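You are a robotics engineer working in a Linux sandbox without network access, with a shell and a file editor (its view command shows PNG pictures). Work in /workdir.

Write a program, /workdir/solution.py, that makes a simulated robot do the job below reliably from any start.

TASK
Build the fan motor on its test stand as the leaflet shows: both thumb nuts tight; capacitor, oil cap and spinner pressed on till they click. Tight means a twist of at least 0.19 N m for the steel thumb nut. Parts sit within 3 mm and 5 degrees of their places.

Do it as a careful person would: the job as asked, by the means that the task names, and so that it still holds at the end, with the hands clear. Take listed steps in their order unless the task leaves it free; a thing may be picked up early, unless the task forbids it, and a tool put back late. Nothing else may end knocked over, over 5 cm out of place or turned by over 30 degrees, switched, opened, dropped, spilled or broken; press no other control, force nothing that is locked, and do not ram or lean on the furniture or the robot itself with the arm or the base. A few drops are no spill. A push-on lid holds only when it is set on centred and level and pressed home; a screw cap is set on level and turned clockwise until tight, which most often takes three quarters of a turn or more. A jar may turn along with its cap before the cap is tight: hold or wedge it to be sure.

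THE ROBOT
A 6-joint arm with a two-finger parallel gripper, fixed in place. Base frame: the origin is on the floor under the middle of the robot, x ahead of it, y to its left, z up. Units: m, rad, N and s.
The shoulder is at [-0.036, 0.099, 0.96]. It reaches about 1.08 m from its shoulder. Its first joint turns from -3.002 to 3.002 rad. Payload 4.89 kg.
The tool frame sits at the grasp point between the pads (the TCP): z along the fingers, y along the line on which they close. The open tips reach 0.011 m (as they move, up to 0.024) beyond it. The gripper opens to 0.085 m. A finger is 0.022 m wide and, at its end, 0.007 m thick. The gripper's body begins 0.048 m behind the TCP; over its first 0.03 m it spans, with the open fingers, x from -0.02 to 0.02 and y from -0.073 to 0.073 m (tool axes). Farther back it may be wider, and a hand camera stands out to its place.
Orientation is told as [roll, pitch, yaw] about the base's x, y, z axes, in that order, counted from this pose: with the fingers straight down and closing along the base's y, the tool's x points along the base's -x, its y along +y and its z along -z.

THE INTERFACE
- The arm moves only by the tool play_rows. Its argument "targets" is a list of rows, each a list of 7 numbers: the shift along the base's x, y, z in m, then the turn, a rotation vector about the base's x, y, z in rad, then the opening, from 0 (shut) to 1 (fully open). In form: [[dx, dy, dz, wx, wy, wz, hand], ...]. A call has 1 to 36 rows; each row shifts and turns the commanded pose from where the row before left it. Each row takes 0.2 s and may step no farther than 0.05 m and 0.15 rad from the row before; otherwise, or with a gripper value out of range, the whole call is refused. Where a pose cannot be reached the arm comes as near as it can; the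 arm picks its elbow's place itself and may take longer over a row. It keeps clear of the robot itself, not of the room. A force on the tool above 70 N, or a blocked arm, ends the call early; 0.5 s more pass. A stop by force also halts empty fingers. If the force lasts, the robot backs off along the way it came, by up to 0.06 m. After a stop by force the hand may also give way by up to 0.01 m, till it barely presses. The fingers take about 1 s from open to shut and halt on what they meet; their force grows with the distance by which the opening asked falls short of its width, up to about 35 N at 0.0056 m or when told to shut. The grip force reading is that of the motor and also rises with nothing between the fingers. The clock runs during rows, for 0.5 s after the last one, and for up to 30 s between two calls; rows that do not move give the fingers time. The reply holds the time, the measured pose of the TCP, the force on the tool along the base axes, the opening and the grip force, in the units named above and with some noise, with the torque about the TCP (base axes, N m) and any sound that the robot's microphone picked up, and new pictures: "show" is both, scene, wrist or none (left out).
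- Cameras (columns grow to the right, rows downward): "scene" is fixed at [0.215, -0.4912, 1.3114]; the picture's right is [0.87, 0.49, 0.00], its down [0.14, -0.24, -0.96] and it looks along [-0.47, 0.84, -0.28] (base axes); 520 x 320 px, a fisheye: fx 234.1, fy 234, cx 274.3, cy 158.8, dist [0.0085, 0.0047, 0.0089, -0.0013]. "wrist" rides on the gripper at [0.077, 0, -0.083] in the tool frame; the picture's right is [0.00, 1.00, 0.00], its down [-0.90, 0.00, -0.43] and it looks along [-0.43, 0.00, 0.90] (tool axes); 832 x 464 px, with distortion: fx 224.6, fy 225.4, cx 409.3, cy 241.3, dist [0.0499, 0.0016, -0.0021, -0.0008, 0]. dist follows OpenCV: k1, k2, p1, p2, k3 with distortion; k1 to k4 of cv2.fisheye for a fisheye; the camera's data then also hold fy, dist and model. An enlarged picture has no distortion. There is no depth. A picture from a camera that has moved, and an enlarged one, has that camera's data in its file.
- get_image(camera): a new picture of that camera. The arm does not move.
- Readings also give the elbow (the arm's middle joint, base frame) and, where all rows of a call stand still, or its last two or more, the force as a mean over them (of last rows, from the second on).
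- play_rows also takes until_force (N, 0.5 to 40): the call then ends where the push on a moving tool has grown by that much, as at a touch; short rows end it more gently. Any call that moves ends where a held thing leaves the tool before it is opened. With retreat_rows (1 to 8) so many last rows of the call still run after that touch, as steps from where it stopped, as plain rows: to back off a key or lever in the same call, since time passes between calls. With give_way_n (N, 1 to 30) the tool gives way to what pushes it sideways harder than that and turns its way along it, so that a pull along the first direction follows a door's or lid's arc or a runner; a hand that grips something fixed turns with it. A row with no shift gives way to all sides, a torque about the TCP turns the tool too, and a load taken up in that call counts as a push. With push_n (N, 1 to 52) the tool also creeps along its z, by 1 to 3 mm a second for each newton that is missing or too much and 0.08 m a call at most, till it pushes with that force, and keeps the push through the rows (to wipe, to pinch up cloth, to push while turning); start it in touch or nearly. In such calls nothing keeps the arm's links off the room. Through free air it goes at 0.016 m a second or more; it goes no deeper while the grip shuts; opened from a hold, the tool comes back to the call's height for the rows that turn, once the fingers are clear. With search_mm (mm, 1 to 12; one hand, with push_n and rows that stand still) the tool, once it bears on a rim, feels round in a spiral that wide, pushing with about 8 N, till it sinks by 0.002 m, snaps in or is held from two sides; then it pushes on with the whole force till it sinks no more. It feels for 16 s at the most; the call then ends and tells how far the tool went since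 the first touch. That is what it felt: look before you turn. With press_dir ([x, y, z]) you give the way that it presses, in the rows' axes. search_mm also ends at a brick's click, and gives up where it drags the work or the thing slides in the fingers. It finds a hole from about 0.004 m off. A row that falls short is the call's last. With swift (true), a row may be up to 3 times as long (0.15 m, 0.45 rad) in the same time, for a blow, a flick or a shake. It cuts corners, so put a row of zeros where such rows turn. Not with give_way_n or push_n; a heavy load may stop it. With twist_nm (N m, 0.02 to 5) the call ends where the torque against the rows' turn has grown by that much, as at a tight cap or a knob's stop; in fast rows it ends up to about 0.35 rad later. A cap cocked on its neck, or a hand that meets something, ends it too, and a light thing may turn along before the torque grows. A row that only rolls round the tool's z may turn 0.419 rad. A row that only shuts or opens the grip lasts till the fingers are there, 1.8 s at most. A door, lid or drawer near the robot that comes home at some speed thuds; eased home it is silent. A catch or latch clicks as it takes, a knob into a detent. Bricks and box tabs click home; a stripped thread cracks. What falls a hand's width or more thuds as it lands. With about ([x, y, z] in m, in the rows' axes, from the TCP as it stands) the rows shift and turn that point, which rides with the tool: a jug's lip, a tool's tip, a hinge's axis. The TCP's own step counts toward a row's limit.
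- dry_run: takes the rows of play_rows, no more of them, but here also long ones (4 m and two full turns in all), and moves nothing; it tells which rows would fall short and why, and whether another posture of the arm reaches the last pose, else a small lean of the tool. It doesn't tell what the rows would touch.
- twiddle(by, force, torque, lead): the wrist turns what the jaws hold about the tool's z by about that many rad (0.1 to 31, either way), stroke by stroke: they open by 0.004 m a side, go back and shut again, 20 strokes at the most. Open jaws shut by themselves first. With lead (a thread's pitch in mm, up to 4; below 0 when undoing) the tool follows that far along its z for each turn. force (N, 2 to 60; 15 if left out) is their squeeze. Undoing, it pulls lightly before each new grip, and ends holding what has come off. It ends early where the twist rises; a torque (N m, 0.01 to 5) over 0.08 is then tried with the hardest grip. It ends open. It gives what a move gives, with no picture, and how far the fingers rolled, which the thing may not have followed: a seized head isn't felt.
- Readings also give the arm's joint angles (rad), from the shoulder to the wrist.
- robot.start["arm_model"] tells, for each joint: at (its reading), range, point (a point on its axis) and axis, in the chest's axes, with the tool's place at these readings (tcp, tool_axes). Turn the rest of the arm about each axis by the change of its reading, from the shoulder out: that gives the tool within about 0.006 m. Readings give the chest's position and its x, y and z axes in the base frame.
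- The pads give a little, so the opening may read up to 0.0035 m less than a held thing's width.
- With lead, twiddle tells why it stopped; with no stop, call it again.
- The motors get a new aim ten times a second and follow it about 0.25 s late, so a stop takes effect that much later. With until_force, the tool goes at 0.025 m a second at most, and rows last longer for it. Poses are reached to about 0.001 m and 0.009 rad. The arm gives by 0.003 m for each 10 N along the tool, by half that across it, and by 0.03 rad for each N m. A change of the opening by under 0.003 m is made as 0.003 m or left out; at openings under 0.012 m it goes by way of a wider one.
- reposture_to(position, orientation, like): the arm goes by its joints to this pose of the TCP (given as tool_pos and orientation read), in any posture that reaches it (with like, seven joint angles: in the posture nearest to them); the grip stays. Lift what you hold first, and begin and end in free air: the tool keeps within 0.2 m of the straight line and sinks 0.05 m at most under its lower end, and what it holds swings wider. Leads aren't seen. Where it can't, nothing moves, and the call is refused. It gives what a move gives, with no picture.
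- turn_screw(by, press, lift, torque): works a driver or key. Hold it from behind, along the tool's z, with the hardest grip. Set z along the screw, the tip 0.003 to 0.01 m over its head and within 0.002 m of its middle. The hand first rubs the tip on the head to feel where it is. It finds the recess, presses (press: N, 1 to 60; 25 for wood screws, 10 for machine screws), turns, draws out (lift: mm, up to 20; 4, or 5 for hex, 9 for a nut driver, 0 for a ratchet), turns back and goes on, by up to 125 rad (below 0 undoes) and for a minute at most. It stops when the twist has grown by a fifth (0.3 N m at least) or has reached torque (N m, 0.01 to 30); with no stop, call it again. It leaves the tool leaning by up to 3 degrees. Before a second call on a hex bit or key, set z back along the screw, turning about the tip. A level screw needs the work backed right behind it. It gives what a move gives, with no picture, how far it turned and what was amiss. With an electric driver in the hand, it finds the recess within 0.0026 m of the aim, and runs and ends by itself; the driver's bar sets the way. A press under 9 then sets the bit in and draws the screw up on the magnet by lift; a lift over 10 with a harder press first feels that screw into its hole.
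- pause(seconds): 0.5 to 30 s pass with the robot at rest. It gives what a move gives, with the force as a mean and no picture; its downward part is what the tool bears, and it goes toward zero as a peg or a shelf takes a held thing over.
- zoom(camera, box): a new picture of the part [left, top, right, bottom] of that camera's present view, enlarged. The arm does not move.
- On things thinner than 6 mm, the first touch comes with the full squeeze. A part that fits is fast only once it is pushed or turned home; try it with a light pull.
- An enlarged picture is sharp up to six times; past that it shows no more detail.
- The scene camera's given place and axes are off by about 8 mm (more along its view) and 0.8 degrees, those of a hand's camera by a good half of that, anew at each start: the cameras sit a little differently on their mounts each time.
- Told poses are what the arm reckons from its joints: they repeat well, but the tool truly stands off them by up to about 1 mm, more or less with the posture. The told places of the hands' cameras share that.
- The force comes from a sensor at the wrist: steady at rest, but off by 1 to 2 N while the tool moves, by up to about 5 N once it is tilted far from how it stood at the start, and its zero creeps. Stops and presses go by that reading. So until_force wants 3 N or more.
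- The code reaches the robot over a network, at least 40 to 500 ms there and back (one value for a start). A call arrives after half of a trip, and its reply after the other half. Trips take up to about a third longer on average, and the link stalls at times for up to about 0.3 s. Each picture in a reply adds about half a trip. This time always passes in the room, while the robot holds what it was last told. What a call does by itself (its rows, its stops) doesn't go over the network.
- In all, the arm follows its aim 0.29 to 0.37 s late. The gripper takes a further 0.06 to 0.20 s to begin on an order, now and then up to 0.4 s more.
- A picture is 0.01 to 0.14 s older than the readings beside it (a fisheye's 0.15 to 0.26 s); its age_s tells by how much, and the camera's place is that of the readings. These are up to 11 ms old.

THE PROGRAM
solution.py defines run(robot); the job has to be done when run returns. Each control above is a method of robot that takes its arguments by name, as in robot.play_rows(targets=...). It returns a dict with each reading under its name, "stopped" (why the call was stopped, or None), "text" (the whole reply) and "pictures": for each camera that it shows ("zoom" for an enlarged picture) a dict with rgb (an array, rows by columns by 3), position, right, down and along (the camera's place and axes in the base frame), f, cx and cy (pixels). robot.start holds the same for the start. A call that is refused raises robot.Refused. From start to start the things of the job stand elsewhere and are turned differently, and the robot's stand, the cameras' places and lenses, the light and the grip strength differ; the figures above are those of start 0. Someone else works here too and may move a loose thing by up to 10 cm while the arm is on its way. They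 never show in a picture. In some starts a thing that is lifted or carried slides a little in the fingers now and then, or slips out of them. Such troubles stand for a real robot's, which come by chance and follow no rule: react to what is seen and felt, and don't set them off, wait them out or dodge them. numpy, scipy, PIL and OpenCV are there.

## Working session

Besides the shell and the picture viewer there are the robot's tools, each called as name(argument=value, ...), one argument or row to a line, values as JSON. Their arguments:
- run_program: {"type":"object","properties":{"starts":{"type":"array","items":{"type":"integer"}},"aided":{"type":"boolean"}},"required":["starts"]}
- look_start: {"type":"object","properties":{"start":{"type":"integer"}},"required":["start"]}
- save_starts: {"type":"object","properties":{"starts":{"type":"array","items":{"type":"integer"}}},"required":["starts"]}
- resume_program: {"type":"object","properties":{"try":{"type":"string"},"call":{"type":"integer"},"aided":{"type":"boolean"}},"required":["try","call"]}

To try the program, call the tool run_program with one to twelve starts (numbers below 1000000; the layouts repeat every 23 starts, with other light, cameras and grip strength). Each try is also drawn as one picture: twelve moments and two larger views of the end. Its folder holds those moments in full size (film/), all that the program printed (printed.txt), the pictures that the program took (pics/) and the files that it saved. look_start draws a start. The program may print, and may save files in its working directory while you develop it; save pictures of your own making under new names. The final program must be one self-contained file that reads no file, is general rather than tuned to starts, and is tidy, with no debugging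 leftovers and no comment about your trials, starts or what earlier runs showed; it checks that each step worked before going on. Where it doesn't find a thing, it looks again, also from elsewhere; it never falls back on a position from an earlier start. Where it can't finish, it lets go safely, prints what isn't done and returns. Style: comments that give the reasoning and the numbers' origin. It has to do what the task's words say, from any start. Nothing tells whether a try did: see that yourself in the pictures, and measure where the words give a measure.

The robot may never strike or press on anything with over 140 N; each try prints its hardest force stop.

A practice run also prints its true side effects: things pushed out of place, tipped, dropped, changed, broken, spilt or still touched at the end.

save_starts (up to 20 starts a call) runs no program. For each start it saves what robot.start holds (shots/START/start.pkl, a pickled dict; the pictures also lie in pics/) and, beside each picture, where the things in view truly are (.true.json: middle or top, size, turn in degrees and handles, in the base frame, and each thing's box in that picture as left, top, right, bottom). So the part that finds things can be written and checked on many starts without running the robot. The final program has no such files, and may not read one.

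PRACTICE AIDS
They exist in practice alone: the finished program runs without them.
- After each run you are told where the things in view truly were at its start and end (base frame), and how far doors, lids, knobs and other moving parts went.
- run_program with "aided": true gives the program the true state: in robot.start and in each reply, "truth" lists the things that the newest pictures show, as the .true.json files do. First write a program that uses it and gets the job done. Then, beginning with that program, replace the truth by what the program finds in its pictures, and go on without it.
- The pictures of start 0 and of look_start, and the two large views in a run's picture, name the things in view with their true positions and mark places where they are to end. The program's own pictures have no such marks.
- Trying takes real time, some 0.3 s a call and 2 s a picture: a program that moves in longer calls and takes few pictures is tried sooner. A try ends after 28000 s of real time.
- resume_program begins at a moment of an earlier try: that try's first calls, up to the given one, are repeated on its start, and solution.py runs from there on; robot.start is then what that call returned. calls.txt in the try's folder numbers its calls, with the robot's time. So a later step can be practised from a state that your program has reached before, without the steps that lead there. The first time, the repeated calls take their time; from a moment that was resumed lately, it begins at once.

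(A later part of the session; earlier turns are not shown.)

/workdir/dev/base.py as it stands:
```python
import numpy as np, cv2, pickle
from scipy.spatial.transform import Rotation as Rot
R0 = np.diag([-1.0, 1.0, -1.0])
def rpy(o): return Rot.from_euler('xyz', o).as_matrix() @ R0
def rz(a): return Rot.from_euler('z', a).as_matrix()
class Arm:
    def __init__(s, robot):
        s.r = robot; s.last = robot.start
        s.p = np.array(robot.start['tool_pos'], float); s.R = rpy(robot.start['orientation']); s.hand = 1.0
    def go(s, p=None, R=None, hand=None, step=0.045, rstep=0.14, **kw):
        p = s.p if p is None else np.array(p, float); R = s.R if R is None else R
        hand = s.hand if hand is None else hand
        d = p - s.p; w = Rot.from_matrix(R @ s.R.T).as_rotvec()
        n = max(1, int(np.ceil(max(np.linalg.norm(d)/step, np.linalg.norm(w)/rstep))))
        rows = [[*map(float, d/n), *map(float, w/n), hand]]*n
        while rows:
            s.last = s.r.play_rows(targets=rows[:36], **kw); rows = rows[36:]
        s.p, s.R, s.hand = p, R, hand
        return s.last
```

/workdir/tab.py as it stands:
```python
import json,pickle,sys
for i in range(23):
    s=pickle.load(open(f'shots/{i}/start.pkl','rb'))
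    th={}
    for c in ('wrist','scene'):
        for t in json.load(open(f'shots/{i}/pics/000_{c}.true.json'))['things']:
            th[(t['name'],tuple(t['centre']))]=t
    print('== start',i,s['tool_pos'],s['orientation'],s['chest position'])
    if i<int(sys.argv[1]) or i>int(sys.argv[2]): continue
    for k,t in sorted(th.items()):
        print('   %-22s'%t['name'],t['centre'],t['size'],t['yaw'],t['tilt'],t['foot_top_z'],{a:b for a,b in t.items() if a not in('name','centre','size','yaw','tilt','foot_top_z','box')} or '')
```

View /workdir/pics/v.png

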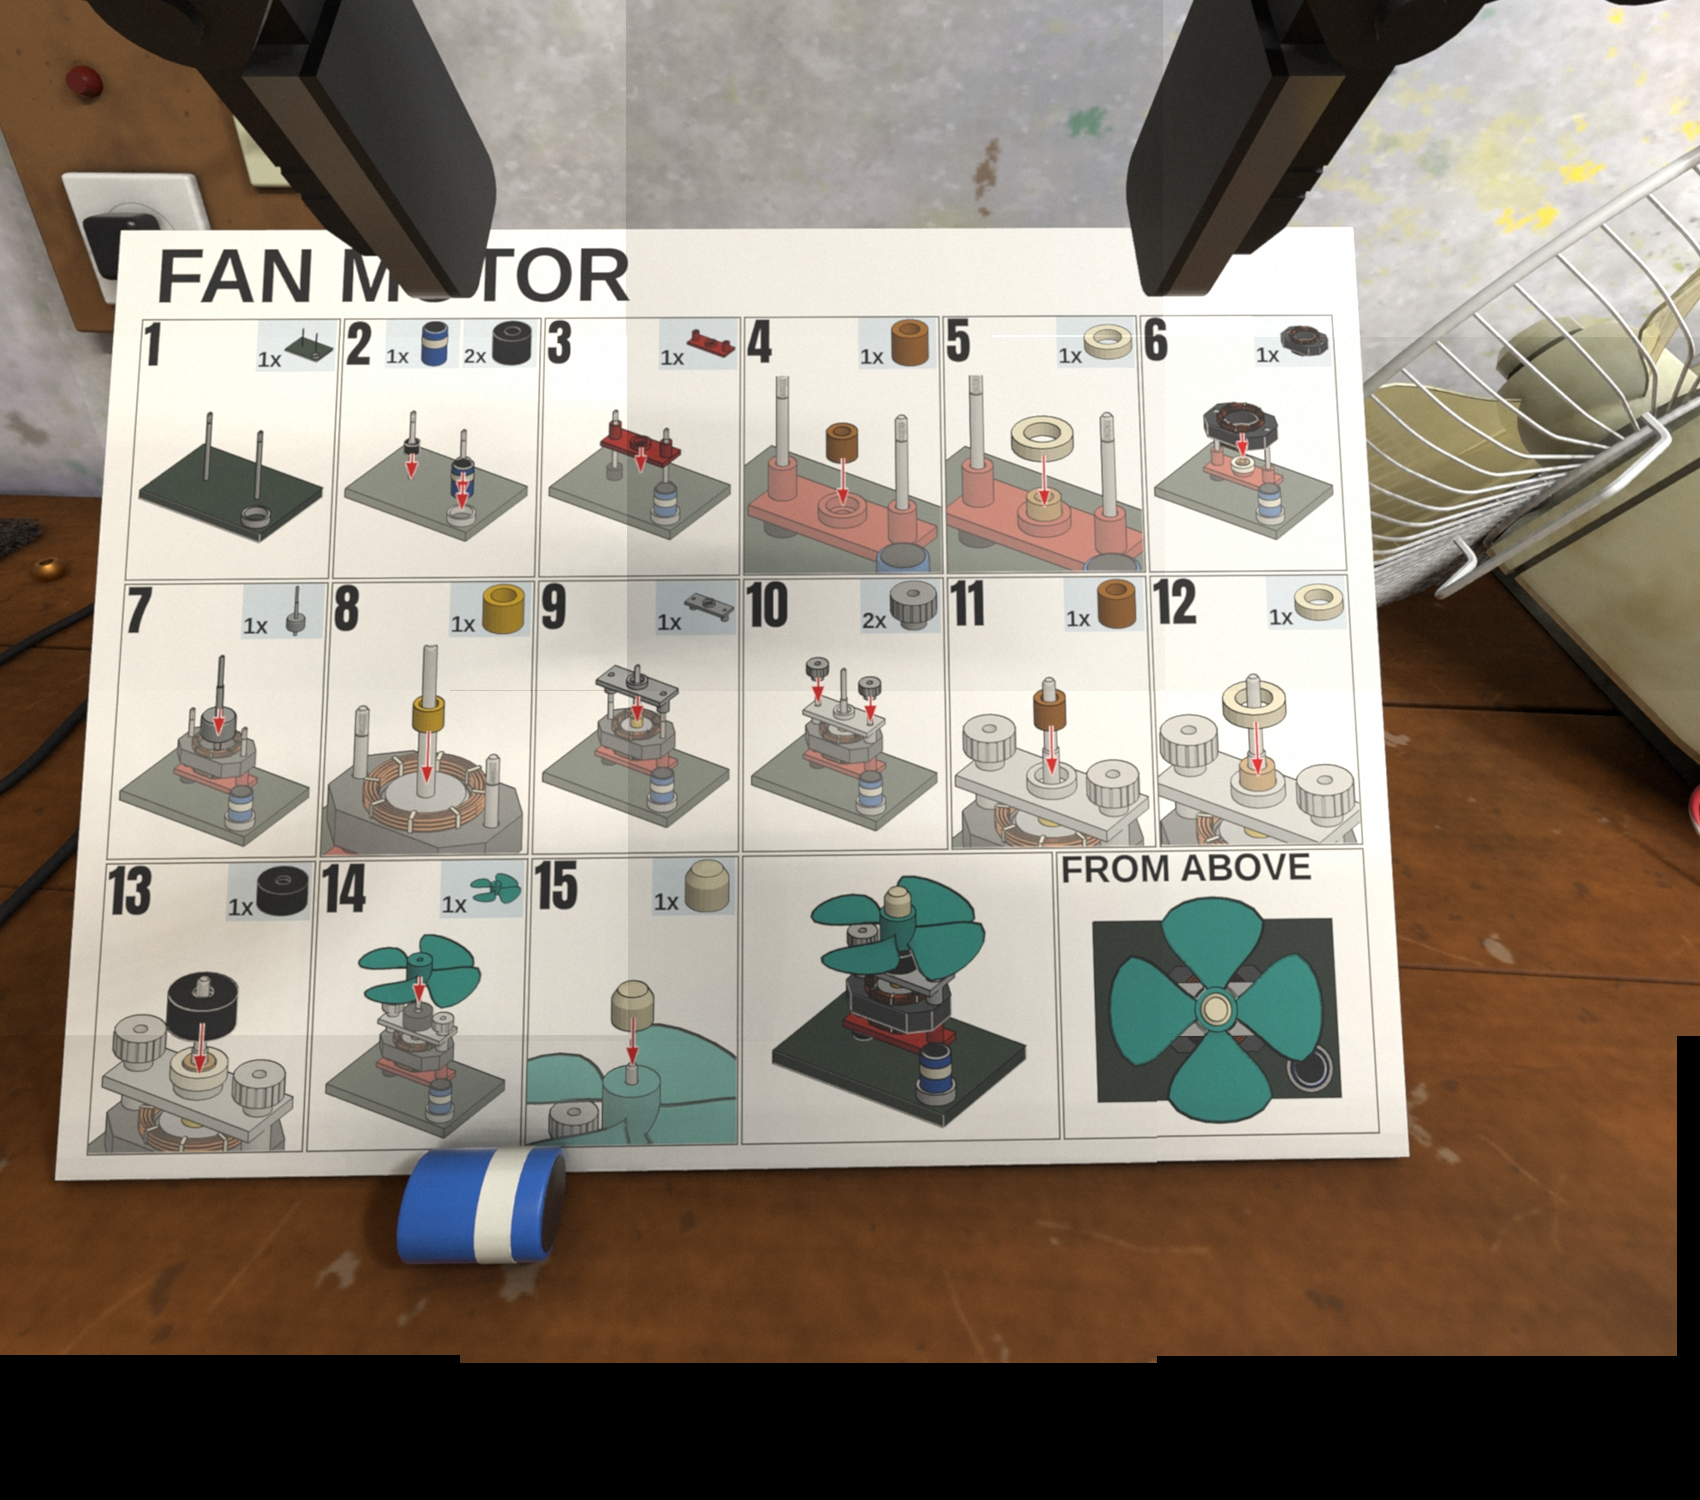

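```bash
cd /workdir
cat >> dev/base.py <<'E'
CAMT = np.array([0.077, 0, -0.083]); 
def tool_R(yaw, tilt=0.0, az=None):
    """tool turned by yaw; fingers leaning by tilt toward azimuth az (default: yaw)"""
    az = yaw if az is None else az
    return Rot.from_rotvec(-tilt*np.array([-np.sin(az), np.cos(az), 0])).as_matrix() @ rz(yaw) @ R0
def proj(pic, P):
    d = np.asarray(P) - pic['position']
    x, y = d@pic['right']/(d@pic['along']), d@pic['down']/(d@pic['along'])
    k1, k2, p1, p2, k3 = pic.get('dist', np.zeros(5)); r2 = x*x+y*y; k = 1+k1*r2+k2*r2*r2+k3*r2**3
    xd = x*k+2*p1*x*y+p2*(r2+2*x*x); yd = y*k+p1*(r2+2*y*y)+2*p2*x*y
    return np.array([pic['f']*xd+pic['cx'], pic.get('fy', pic['f'])*yd+pic['cy']])
LOG = []
def snap(a, P=None, mag=3.0, tag=''):
    w = a.r.start['pictures']['wrist']
    if P is None: c = np.array([416, 150.])
    else:
        R = rpy(a.last['orientation']); Rs = rpy(a.r.start['orientation']); T = R@Rs.T
        pic = dict(w, position=np.array(a.last['tool_pos'])+T@(w['position']-np.array(a.r.start['tool_pos'])), right=T@w['right'], down=T@w['down'], along=T@w['along'])
        c = proj(pic, P)
    h = np.array([416, 232])/mag; c = np.clip(c, h, np.array([832, 464])-h)
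    z = a.r.zoom(camera='wrist', box=[float(v) for v in (*(c-h), *(c+h))])
    LOG.append(dict(tag=tag, pic=z['pictures']['zoom'], tool_pos=a.last['tool_pos'], orientation=a.last['orientation'], width=a.last['width'], q=a.last['joint angles'], truth=z.get('truth')))
    return z
def look(a, P, yaw, tilt, dist, mag, tag='', off=np.radians(12), az=None):
    """put P on the camera ray that is `off` from the tool z, at dist"""
    R = tool_R(yaw, tilt, az)
    ray = R @ np.array([-np.sin(off), 0, np.cos(off)])
    a.go(np.array(P)-dist*ray-R@CAMT, R)
    a.go(); 
    return snap(a, P, mag, tag)
def save(robot):
    pickle.dump(dict(start={k: v for k, v in robot.start.items()}, log=LOG), open('log.pkl', 'wb'))
E
cat dev/base.py > solution.py && cat >> solution.py <<'E'
def run(robot):
    a = Arm(robot); D = np.radians
    a.go([0.42, 0.45, 1.05], tool_R(D(45)))
    S = np.array([0.527, 0.601, 0.79])
    for yaw, tilt in ((45, 0), (135, 0), (-45, 0), (0, 20), (90, 20), (45, -15)):
        look(a, S, D(yaw), D(tilt), 0.30, 2.5, 'cal')
    look(a, S+[0,0,0.02], D(45), D(40), 0.26, 3.5, 'stand')
    look(a, S+[0,0,0.02], D(125), D(45), 0.26, 3.5, 'stand')
    a.go(a.p+[0,0,0.1])
    for name, P in (('red', [0.449, 0.682, 0.777]), ('mb', [0.39, 0.745, 0.776]), ('felt', [0.295, 0.80, 0.778]), ('stator', [0.451, 0.798, 0.785]), ('silver', [0.343, 0.863, 0.782]),
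        ('spacer', [0.666, 0.636, 0.765]), ('rotor', [0.689, 0.514, 0.833]), ('nut', [0.582, 0.378, 0.778]), ('cap', [0.683, 0.277, 0.777]), ('fan', [0.818, 0.371, 0.783])):
        big = name in ('rotor', 'fan')
        az = np.arctan2(P[1], P[0]-0.06)
        look(a, P, az, D(0), 0.26 if big else 0.20, 3 if big else 5, name, off=D(8))
        look(a, P, az, D(35), 0.26 if big else 0.22, 3 if big else 5, name, off=D(18))
        a.go([a.p[0], a.p[1], max(a.p[2], 0.96)])
    save(robot)
E
```

```text
(no output)
```

run_program(
  starts=[0],
  aided=true,
)

```text
start 0: the program ran to its end; ended at 127 s after 96 calls; force stops 0; side effects: none; picture: runs/007_start0/film.png
truly, at the start (base frame, m): motor test stand middle [0.527, 0.601, 0.812], turned -145.0 degrees; rubber mount middle [0.34, 0.737, 0.776], turned 136.0 degrees; rubber mount middle [0.421, 0.739, 0.776], turned -68.0 degrees; red rear bracket middle [0.449, 0.682, 0.777], turned 49.0 degrees; sleeve bearing middle [0.375, 0.724, 0.776], turned 66.0 degrees; felt ring middle [0.272, 0.819, 0.778], turned -40.0 degrees; sleeve bearing middle [0.395, 0.766, 0.776], turned 77.0 degrees; felt ring middle [0.318, 0.78, 0.778], turned -40.0 degrees; wound stator middle [0.451, 0.798, 0.785], turned -40.0 degrees; cage rotor middle [0.689, 0.514, 0.833], turned 150.0 degrees; yellow spacer middle [0.666, 0.636, 0.765], turned -127.0 degrees; silver front bracket middle [0.343, 0.863, 0.782], turned -40.0 degrees; teal fan blade middle [0.818, 0.371, 0.783], turned 90.0 degrees; steel thumb nut middle [0.582, 0.378, 0.778], turned -174.0 degrees; steel thumb nut middle [0.649, 0.478, 0.778], turned -42.0 degrees; black oil cap middle [0.665, 0.294, 0.777], turned 104.0 degrees
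truly, at the end (base frame, m): motor test stand middle [0.527, 0.601, 0.812], turned -145.0 degrees; red rear bracket middle [0.449, 0.682, 0.777], turned 49.0 degrees; wound stator middle [0.451, 0.798, 0.785], turned -40.0 degrees; cage rotor middle [0.689, 0.514, 0.833], turned 150.0 degrees; yellow spacer middle [0.666, 0.636, 0.765], turned -127.0 degrees; silver front bracket middle [0.343, 0.863, 0.782], turned -40.0 degrees; teal fan blade middle [0.818, 0.371, 0.783], turned 90.0 degrees; steel thumb nut middle [0.582, 0.378, 0.778], turned -174.0 degrees; steel thumb nut middle [0.649, 0.478, 0.778], turned -42.0 degrees; black oil cap middle [0.665, 0.294, 0.777], turned 104.0 degrees; cream spinner middle [0.701, 0.259, 0.779], turned -155.0 degrees; blue run capacitor middle [0.492, 0.929, 0.773], turned -131.0 degrees; rotor board middle [0.742, 0.397, 0.775], turned -45.0 degrees; taped splice middle [1.005, 0.571, 0.765], turned -45.0 degrees
```

```bash
cd /workdir; ls runs/007_start0; cat > dev/mont.py <<'E'
import cv2, numpy as np
def mont(ims, cols, path, size=None, flip=False):
    if size: ims=[cv2.resize(i,size,interpolation=cv2.INTER_AREA) for i in ims]
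    if flip: ims=[np.ascontiguousarray(i[::-1,::-1]) for i in ims]
    h=max(i.shape[0] for i in ims); w=max(i.shape[1] for i in ims)
    rows=(len(ims)+cols-1)//cols
    out=np.zeros((rows*h,cols*w,3),np.uint8)
    for k,i in enumerate(ims): out[k//cols*h:k//cols*h+i.shape[0],k%cols*w:k%cols*w+i.shape[1]]=i
    cv2.imwrite(path,out[...,::-1])
E
python3 -c "
import pickle,sys
sys.path.insert(0,'dev')
from mont import *
L=pickle.load(open('runs/007_start0/log.pkl','rb'))['log']
for l in L: print(l['tag'],l['tool_pos'],l['orientation'],l['pic']['rgb'].shape,l['pic']['f'])
mont([l['pic']['rgb'] for l in L[6:12]],2,'pics/v.png',flip=True)
mont([l['pic']['rgb'] for l in L[12:20]],2,'pics/v2.png',flip=True)
mont([l['pic']['rgb'] for l in L[20:28]],2,'pics/v3.png',flip=True)
" | tail -22
```

```text
calls.txt
film
film.png
log.pkl
pics
printed.txt
solution.py
stand [0.4582, 0.5264, 0.9557] [-0.038, -0.738, 0.85] (461, 832, 3) 796.1
stand [0.5842, 0.5056, 0.9469] [-0.049, -0.829, 2.253] (461, 832, 3) 796.6
red [0.4699, 0.7154, 0.8914] [0.0, -0.043, 1.098] (461, 832, 3) 1131.0
red [0.4139, 0.6165, 0.885] [-0.029, -0.653, 1.106] (461, 832, 3) 1125.8
mb [0.4068, 0.7812, 0.8908] [0.005, -0.044, 1.199] (461, 832, 3) 1132.0
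mb [0.3609, 0.6769, 0.884] [-0.033, -0.649, 1.211] (461, 832, 3) 1126.7
felt [0.3059, 0.8381, 0.892] [0.001, -0.045, 1.332] (461, 832, 3) 1131.5
felt [0.2736, 0.7286, 0.8856] [-0.033, -0.651, 1.344] (461, 832, 3) 1125.8
stator [0.4643, 0.829, 0.9007] [0.007, -0.067, 1.171] (461, 832, 3) 1131.0
stator [0.4142, 0.7265, 0.8938] [-0.033, -0.675, 1.181] (461, 832, 3) 1126.7
silver [0.354, 0.8852, 0.9014] [0.0, -0.103, 1.301] (461, 832, 3) 1131.0
silver [0.3189, 0.7769, 0.8947] [-0.035, -0.714, 1.313] (461, 832, 3) 1126.7
spacer [0.6957, 0.6468, 0.8839] [0.0, -0.103, 0.852] (461, 832, 3) 1132.0
spacer [0.6163, 0.5644, 0.8772] [-0.033, -0.716, 0.866] (461, 832, 3) 1126.7
rotor [0.7158, 0.5155, 1.0118] [-0.003, -0.106, 0.726] (461, 832, 3) 686.6
rotor [0.6094, 0.428, 0.9697] [-0.036, -0.712, 0.742] (461, 832, 3) 679.2
nut [0.6176, 0.3823, 0.8968] [-0.002, -0.105, 0.672] (461, 832, 3) 1132.6
nut [0.5249, 0.3154, 0.8902] [-0.038, -0.712, 0.689] (461, 832, 3) 1127.7
cap [0.723, 0.2726, 0.8956] [0.002, -0.105, 0.459] (461, 832, 3) 1132.6
cap [0.619, 0.2258, 0.8894] [-0.036, -0.714, 0.482] (461, 832, 3) 1127.7
fan [0.8498, 0.3642, 0.9613] [-0.002, -0.105, 0.499] (461, 832, 3) 686.8
fan [0.7262, 0.3044, 0.9188] [-0.037, -0.714, 0.515] (461, 832, 3) 679.9
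```

View /workdir/pics/v.png

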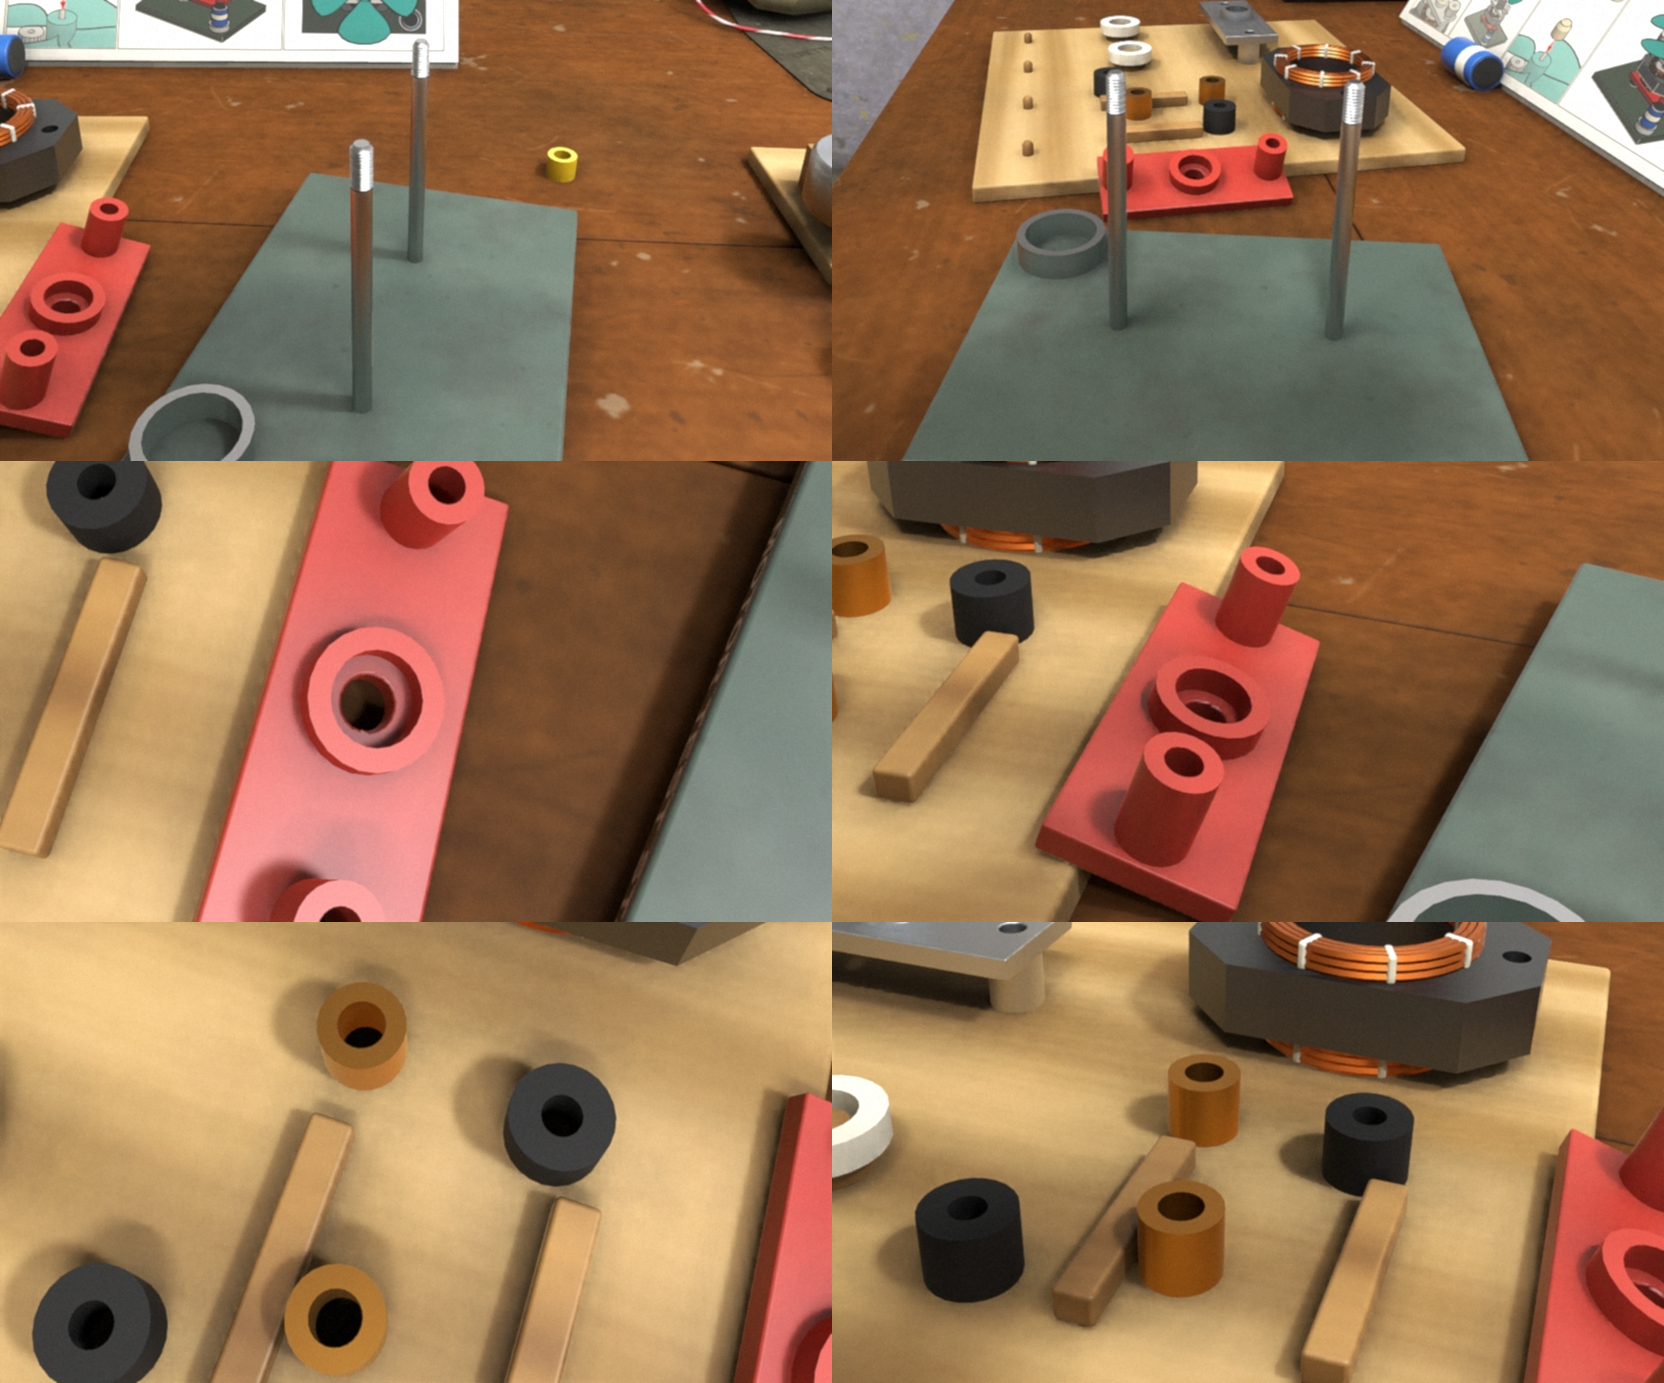

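View /workdir/pics/v2.png

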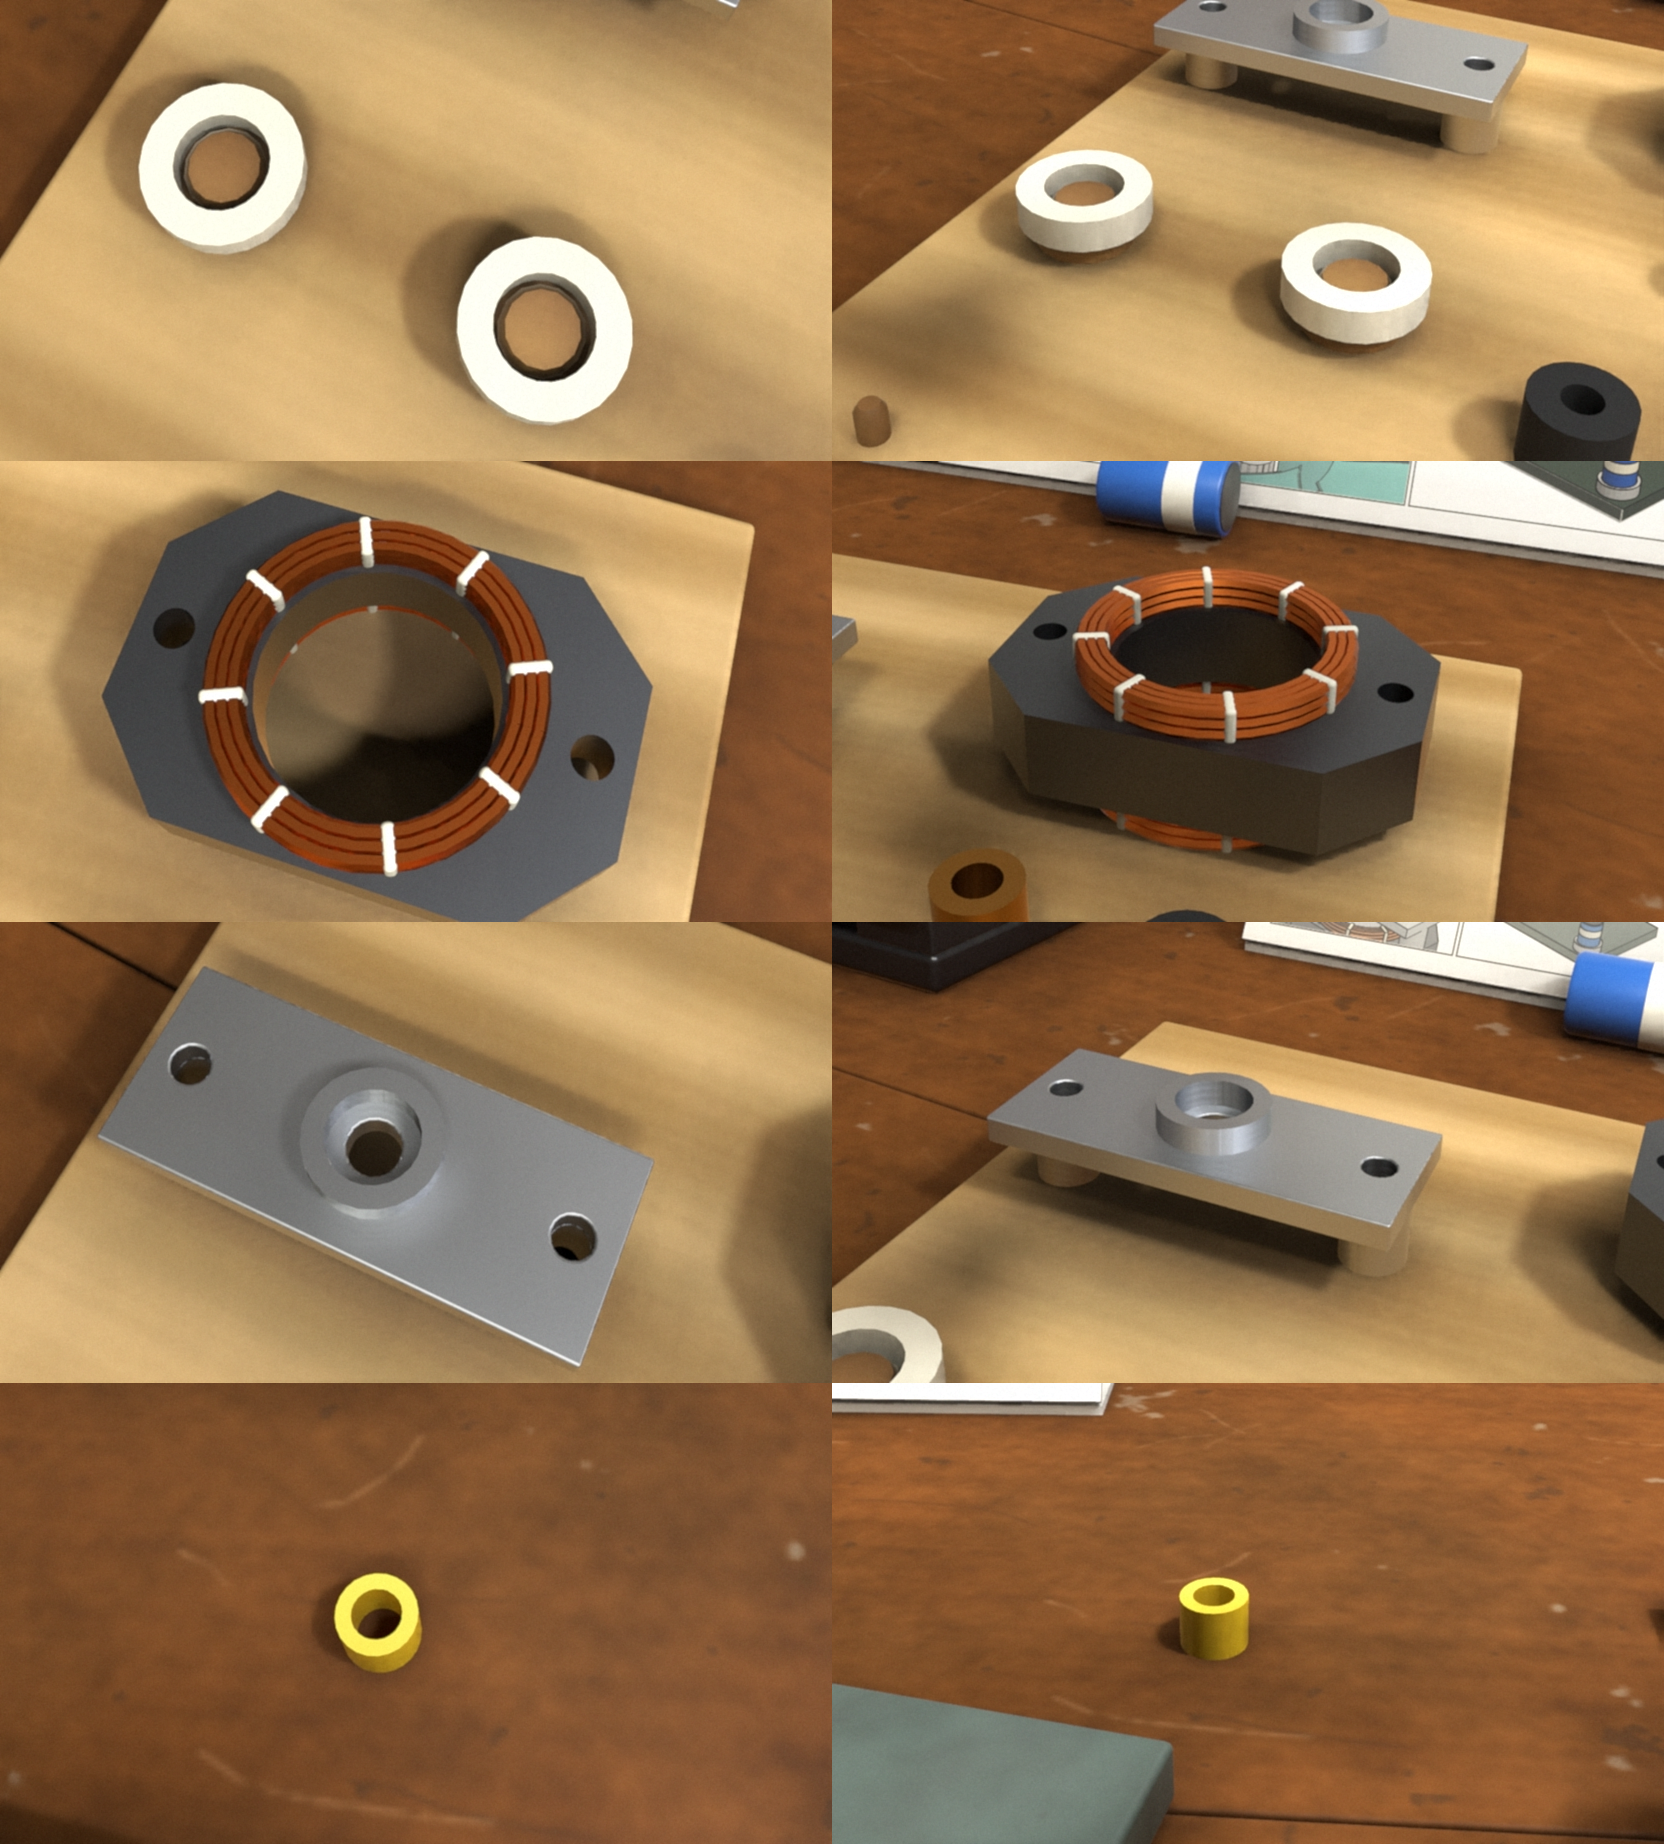

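View /workdir/pics/v3.png

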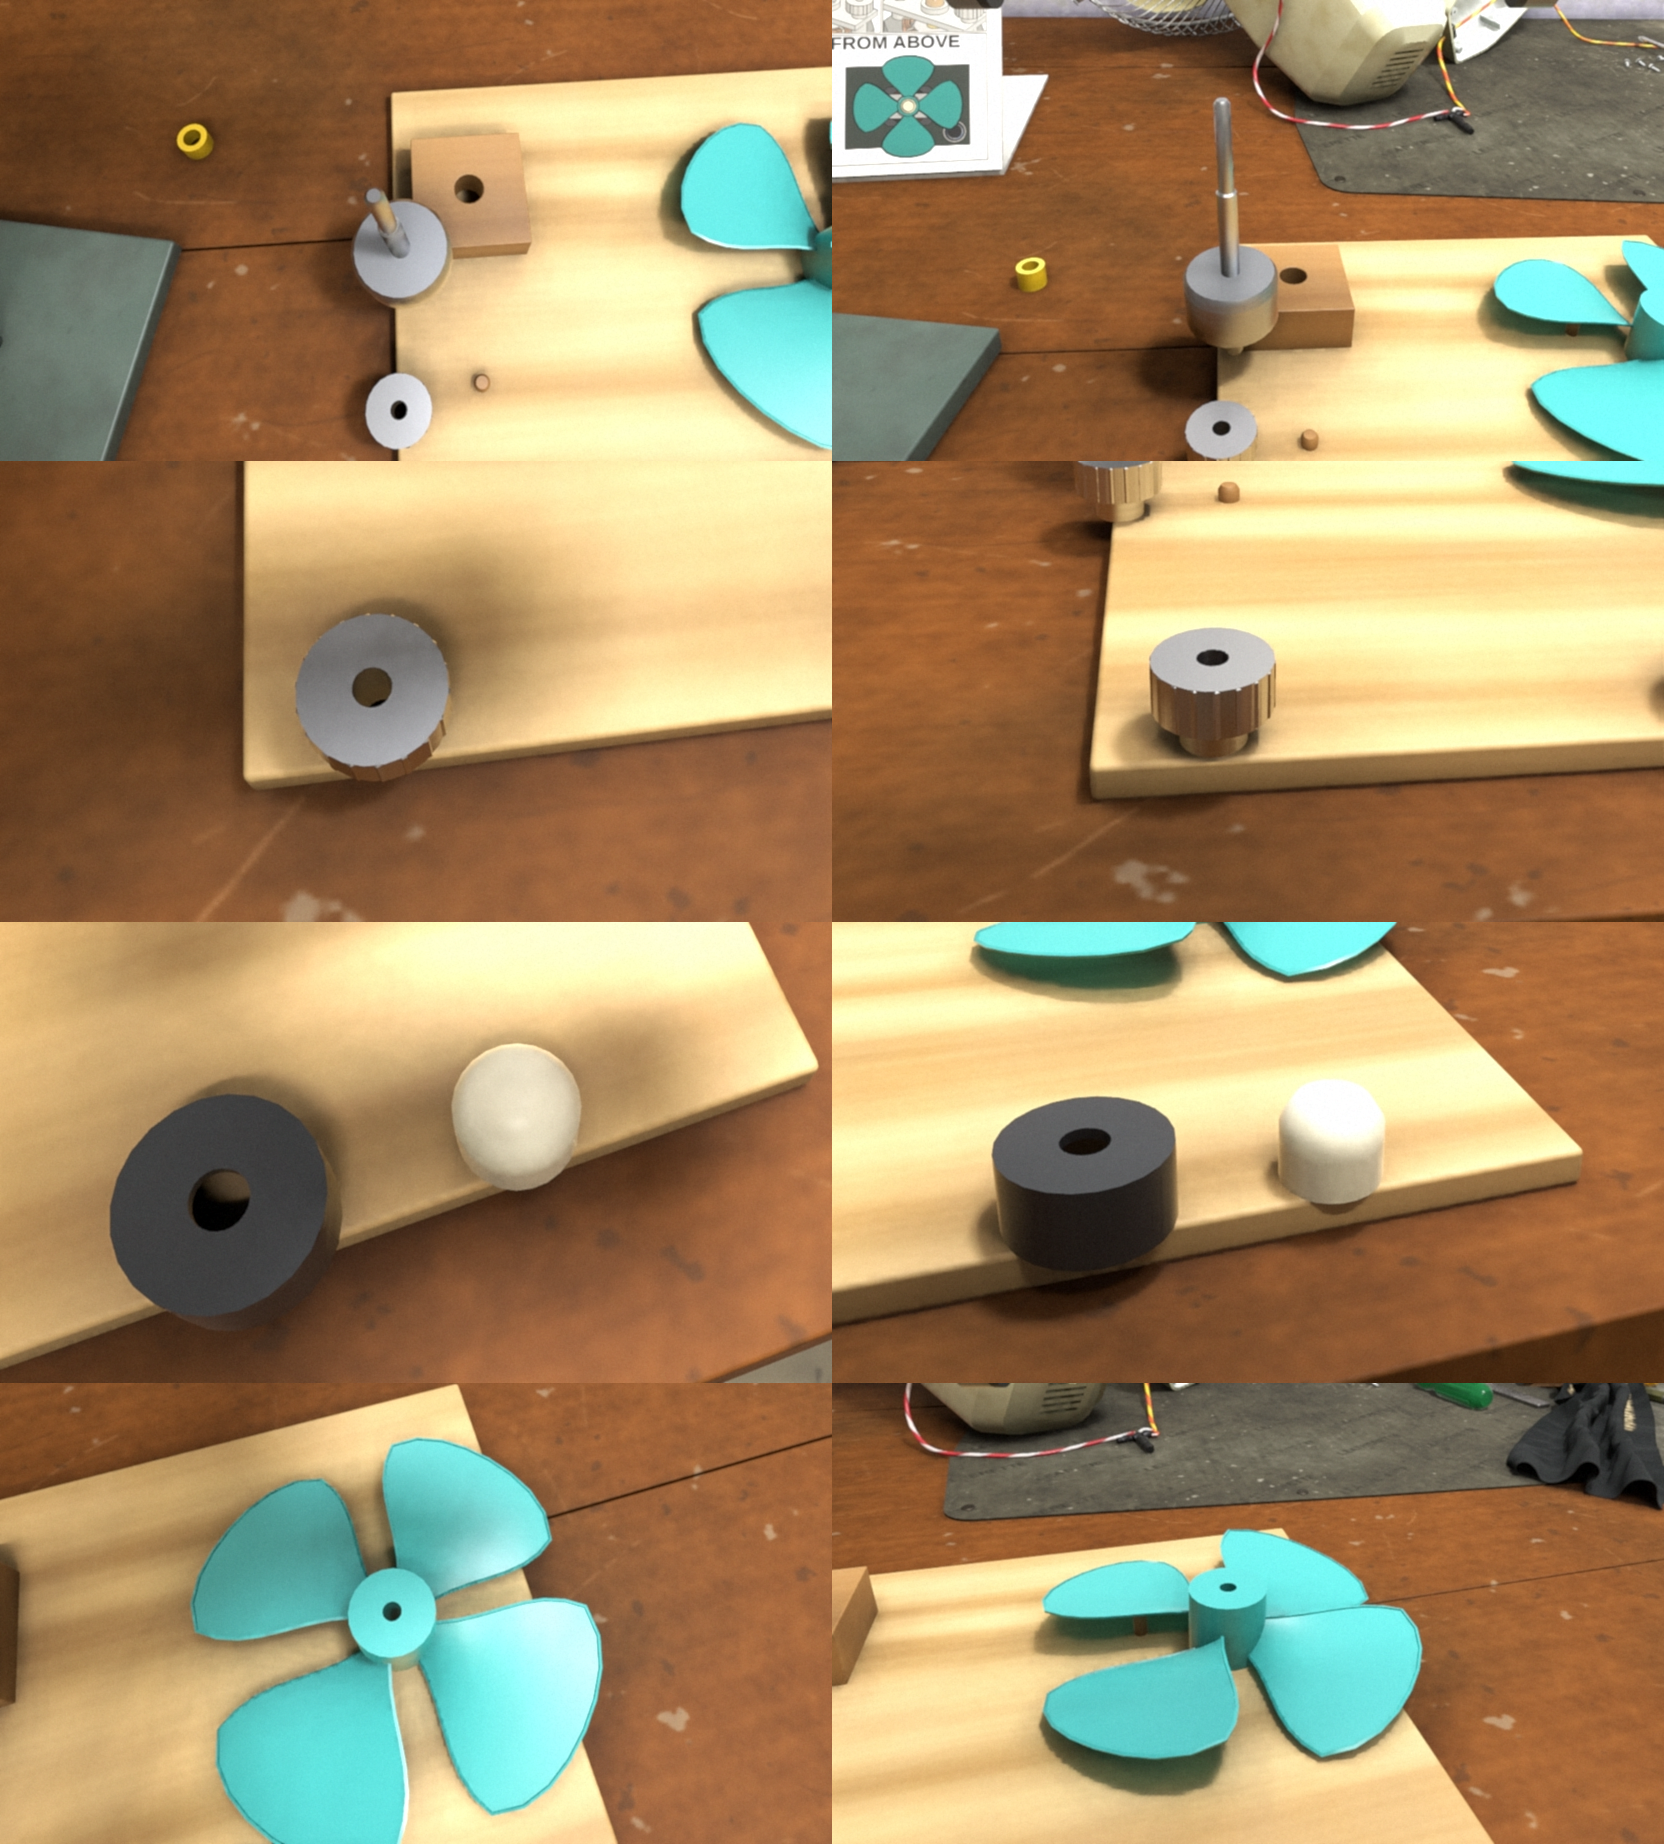

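```bash
cd /workdir && cat > dev/ba.py <<'E'
import pickle, sys, numpy as np, cv2, time
from scipy.spatial.transform import Rotation as Rot
from scipy.optimize import least_squares
class V:
    def __init__(s, pic):
        s.rgb=pic['rgb']; s.f=pic['f']; s.c=np.array([pic['cx'],pic['cy']])
        M=np.array([pic['right'],pic['down'],pic['along']]).T
        s.R0=Rot.from_matrix(M).as_matrix(); s.p0=np.array(pic['position']); s.set(np.zeros(6))
    def set(s,d):
        s.R=s.R0@Rot.from_rotvec(d[3:]).as_matrix(); s.p=s.p0+s.R0@d[:3]
    def proj(s,P):
        q=(P-s.p)@s.R; return q[...,:2]/q[...,2:]*s.f+s.c
    def ray(s,uv):
        uv=np.asarray(uv,float)
        d=np.concatenate([(uv-s.c)/s.f,np.ones(uv.shape[:-1]+(1,))],-1)@s.R.T
        return d/np.linalg.norm(d,axis=-1,keepdims=True)
    def plane(s,uv,z):
        d=s.ray(uv); return s.p+d*((z-s.p[2])/d[...,2])[...,None]
    def H(s,z,o,res):
        K=np.array([[s.f,0,s.c[0]],[0,s.f,s.c[1]],[0,0,1]])
        return K@s.R.T@np.array([[res,0,o[0]-s.p[0]],[0,res,o[1]-s.p[1]],[0,0,z-s.p[2]]])
def matches(a,b,z=0.762,res=0.0004):
    ca=a.plane([416,230],z); cb=b.plane([416,230],z)
    if np.linalg.norm(ca-cb)>0.2: return None
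    o=(ca+cb)[:2]/2-0.16; N=800
    ims=[];ms=[]
    for v in (a,b):
        g=cv2.cvtColor(v.rgb,cv2.COLOR_RGB2GRAY).astype(np.float32)
        g=cv2.warpPerspective(np.log(g+20),v.H(z,o,res),(N,N),flags=cv2.INTER_LINEAR|cv2.WARP_INVERSE_MAP,borderMode=cv2.BORDER_REPLICATE)
        m=cv2.warpPerspective(np.ones(v.rgb.shape[:2],np.uint8),v.H(z,o,res),(N,N),flags=cv2.INTER_NEAREST|cv2.WARP_INVERSE_MAP)
        ims.append(cv2.GaussianBlur(g,(0,0),1.0)-cv2.GaussianBlur(g,(0,0),5)); ms.append(cv2.erode(m,np.ones((35,35),np.uint8),borderValue=0))
    pts=cv2.goodFeaturesToTrack(ims[0],300,0.001,14,mask=ms[0]&ms[1],blockSize=9)
    if pts is None: return None
    out=[];h=14;s=45
    for x,y in pts[:,0].astype(int):
        if min(x,y)<h+s or max(x,y)>=N-h-s: continue
        T=ims[0][y-h:y+h+1,x-h:x+h+1]; W=ims[1][y-h-s:y+h+s+1,x-h-s:x+h+s+1]
        r=cv2.matchTemplate(W,T,cv2.TM_CCOEFF_NORMED); _,m,_,(i,j)=cv2.minMaxLoc(r)
        if m<0.85 or min(i,j)<1 or max(i,j)>2*s-1: continue
        r2=r.copy(); r2[max(0,j-4):j+5,max(0,i-4):i+5]=0
        if r2.max()>m-0.12: continue
        dx=0.5*(r[j,i-1]-r[j,i+1])/(r[j,i-1]-2*m+r[j,i+1]); dy=0.5*(r[j-1,i]-r[j+1,i])/(r[j-1,i]-2*m+r[j+1,i])
        out.append([x,y,x+i+dx-s,y+j+dy-s])
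    if len(out)<5: return None
    out=np.array(out)
    P=lambda q:np.c_[o+q*res,np.full(len(q),z)]
    return a.proj(P(out[:,:2])),b.proj(P(out[:,2:]))
def gap(a,b,ua,ub):
    da,db=a.ray(ua),b.ray(ub); n=np.cross(da,db); n/=np.linalg.norm(n,axis=1,keepdims=True)
    return n@(b.p-a.p)
def tri(vs,uvs):
    A=np.zeros((3,3));B=np.zeros(3)
    for v,u in zip(vs,uvs):
        d=v.ray(u);M=np.eye(3)-np.outer(d,d);A+=M;B+=M@v.p
    return np.linalg.solve(A,B)
if __name__=='__main__':
    L=pickle.load(open(sys.argv[1],'rb'))['log']; vs=[V(l['pic']) for l in L]
    d=np.zeros(6)
    for it in range(2):
        M={}
        for i in range(len(vs)):
            for j in range(i):
                if np.linalg.norm(vs[i].p-vs[j].p)<0.03: continue
                m=matches(vs[i],vs[j])
                if m is not None: M[i,j]=m
        def res(d,sel=None):
            for v in vs: v.set(d[:6])
            out=[]
            for (i,j),m in M.items():
                if sel and not sel(i,j): continue
                out.append((vs[i].plane(m[0],d[6])-vs[j].plane(m[1],d[6]))[:,:2].ravel())
            return np.concatenate(out)*1000
        for name,sel in (('cal',lambda i,j:i<6),('all',None)):
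            r=least_squares(res,np.r_[d[:6],0.76],loss='cauchy',f_scale=1.0,x_scale=0.001,args=(sel,))
            r=least_squares(res,r.x,loss='cauchy',f_scale=0.2,x_scale=0.001,args=(sel,))
            print(name,len(r.fun),np.round(r.x[:3]*1000,2),np.round(np.degrees(r.x[3:6]),3),r.x[6],np.median(abs(r.fun)))
        d=r.x; res(d)
    for (i,j),m in M.items():
        e=(vs[i].plane(m[0],d[6])-vs[j].plane(m[1],d[6]))[:,:2]*1000
        k=np.linalg.norm(e,axis=1)<1.0
        if k.sum()>8: print(i,j,k.sum(),np.round(np.median(e[k],0),2),np.round(e[k].std(0),2))
    np.save('dev/d0.npy',d[:6])
E
time python3 dev/ba.py runs/007_start0/log.pkl | head -60
```

```text
cal 1478 [-3.88 -0.14 10.45] [ 0.347 -0.263 -0.35 ] 0.7624038940069727 0.23119150004974331
all 6870 [-3.45  1.75 -1.33] [ 0.214 -0.525  0.269] 0.7602583411610476 0.25715742124649
cal 1456 [-3.87 -0.12 10.47] [ 0.349 -0.272 -0.326] 0.7623871370510997 0.23280924291030347
all 6744 [-3.44  1.76 -1.32] [ 0.215 -0.525  0.267] 0.7602577890693794 0.2586090633296123
1 0 23 [0.02 0.04] [0.18 0.2 ]
2 0 43 [ 0.16 -0.14] [0.16 0.17]
2 1 45 [ 0.09 -0.08] [0.19 0.16]
3 0 31 [0.01 0.3 ] [0.18 0.15]
3 1 27 [0.07 0.46] [0.22 0.3 ]
3 2 44 [-0.1   0.48] [0.16 0.2 ]
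4 0 32 [-0.06  0.23] [0.12 0.19]
4 1 35 [-0.16  0.37] [0.12 0.15]
4 2 32 [-0.28  0.32] [0.23 0.16]
4 3 31 [-0.06 -0.09] [0.25 0.31]
5 0 43 [-0.13 -0.18] [0.13 0.15]
5 1 30 [-0.23 -0.23] [0.19 0.15]
5 2 44 [-0.34 -0.08] [0.15 0.14]
5 3 36 [-0.19 -0.49] [0.14 0.14]
5 4 23 [-0.11 -0.39] [0.14 0.2 ]
6 0 45 [-0.13  0.14] [0.27 0.23]
6 1 31 [-0.1  -0.02] [0.27 0.27]
6 2 37 [-0.32  0.16] [0.2  0.21]
6 3 39 [-0.18 -0.19] [0.23 0.17]
6 4 34 [-0.04 -0.07] [0.28 0.3 ]
6 5 35 [-0.01  0.3 ] [0.28 0.19]
7 0 15 [-0.1   0.39] [0.18 0.34]
7 1 28 [-0.02  0.12] [0.26 0.23]
7 2 24 [-0.07  0.45] [0.33 0.28]
7 3 21 [0.03 0.26] [0.32 0.35]
7 4 24 [-0.2  -0.09] [0.29 0.23]
7 6 17 [-0.2  0.5] [0.21 0.19]
9 0 17 [0.39 0.11] [0.25 0.15]
9 1 29 [ 0.2  -0.09] [0.22 0.18]
9 2 31 [0.09 0.3 ] [0.13 0.13]
9 3 26 [0.16 0.14] [0.16 0.19]
9 4 11 [ 0.32 -0.58] [0.2  0.09]
9 5 17 [0.47 0.41] [0.13 0.14]
9 6 36 [-0.1   0.15] [0.11 0.12]
9 7 20 [ 0.06 -0.33] [0.25 0.13]
9 8 20 [0.02 0.32] [0.15 0.19]
17 13 13 [-0.22 -0.2 ] [0.11 0.12]
18 0 22 [0.11 0.15] [0.16 0.11]
18 1 38 [-0.05  0.12] [0.13 0.12]
18 2 46 [0.21 0.3 ] [0.17 0.13]
18 3 31 [ 0.38 -0.09] [0.19 0.16]
18 4 44 [ 0.06 -0.11] [0.14 0.14]
18 5 24 [0.24 0.22] [0.14 0.12]
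18 6 34 [0.56 0.3 ] [0.22 0.15]
18 7 11 [-0.14  0.36] [0.06 0.08]
19 0 37 [-0.19 -0.15] [0.16 0.16]
19 1 68 [-0.11 -0.12] [0.13 0.14]
19 2 73 [-0.03 -0.01] [0.2  0.14]
19 3 51 [ 0.16 -0.29] [0.23 0.2 ]
19 4 62 [-0.18 -0.4 ] [0.17 0.18]
19 5 44 [0.02 0.01] [0.15 0.14]
19 6 54 [0.25 0.06] [0.12 0.16]
19 7 18 [-0.09  0.06] [0.1  0.11]
19 18 101 [-0.25 -0.28] [0.22 0.1 ]
20 0 42 [-0.16 -0.14] [0.12 0.15]
20 2 50 [-0.24  0.04] [0.16 0.13]
real	0m35.343s
user	0m37.818s
sys	0m3.897s
```

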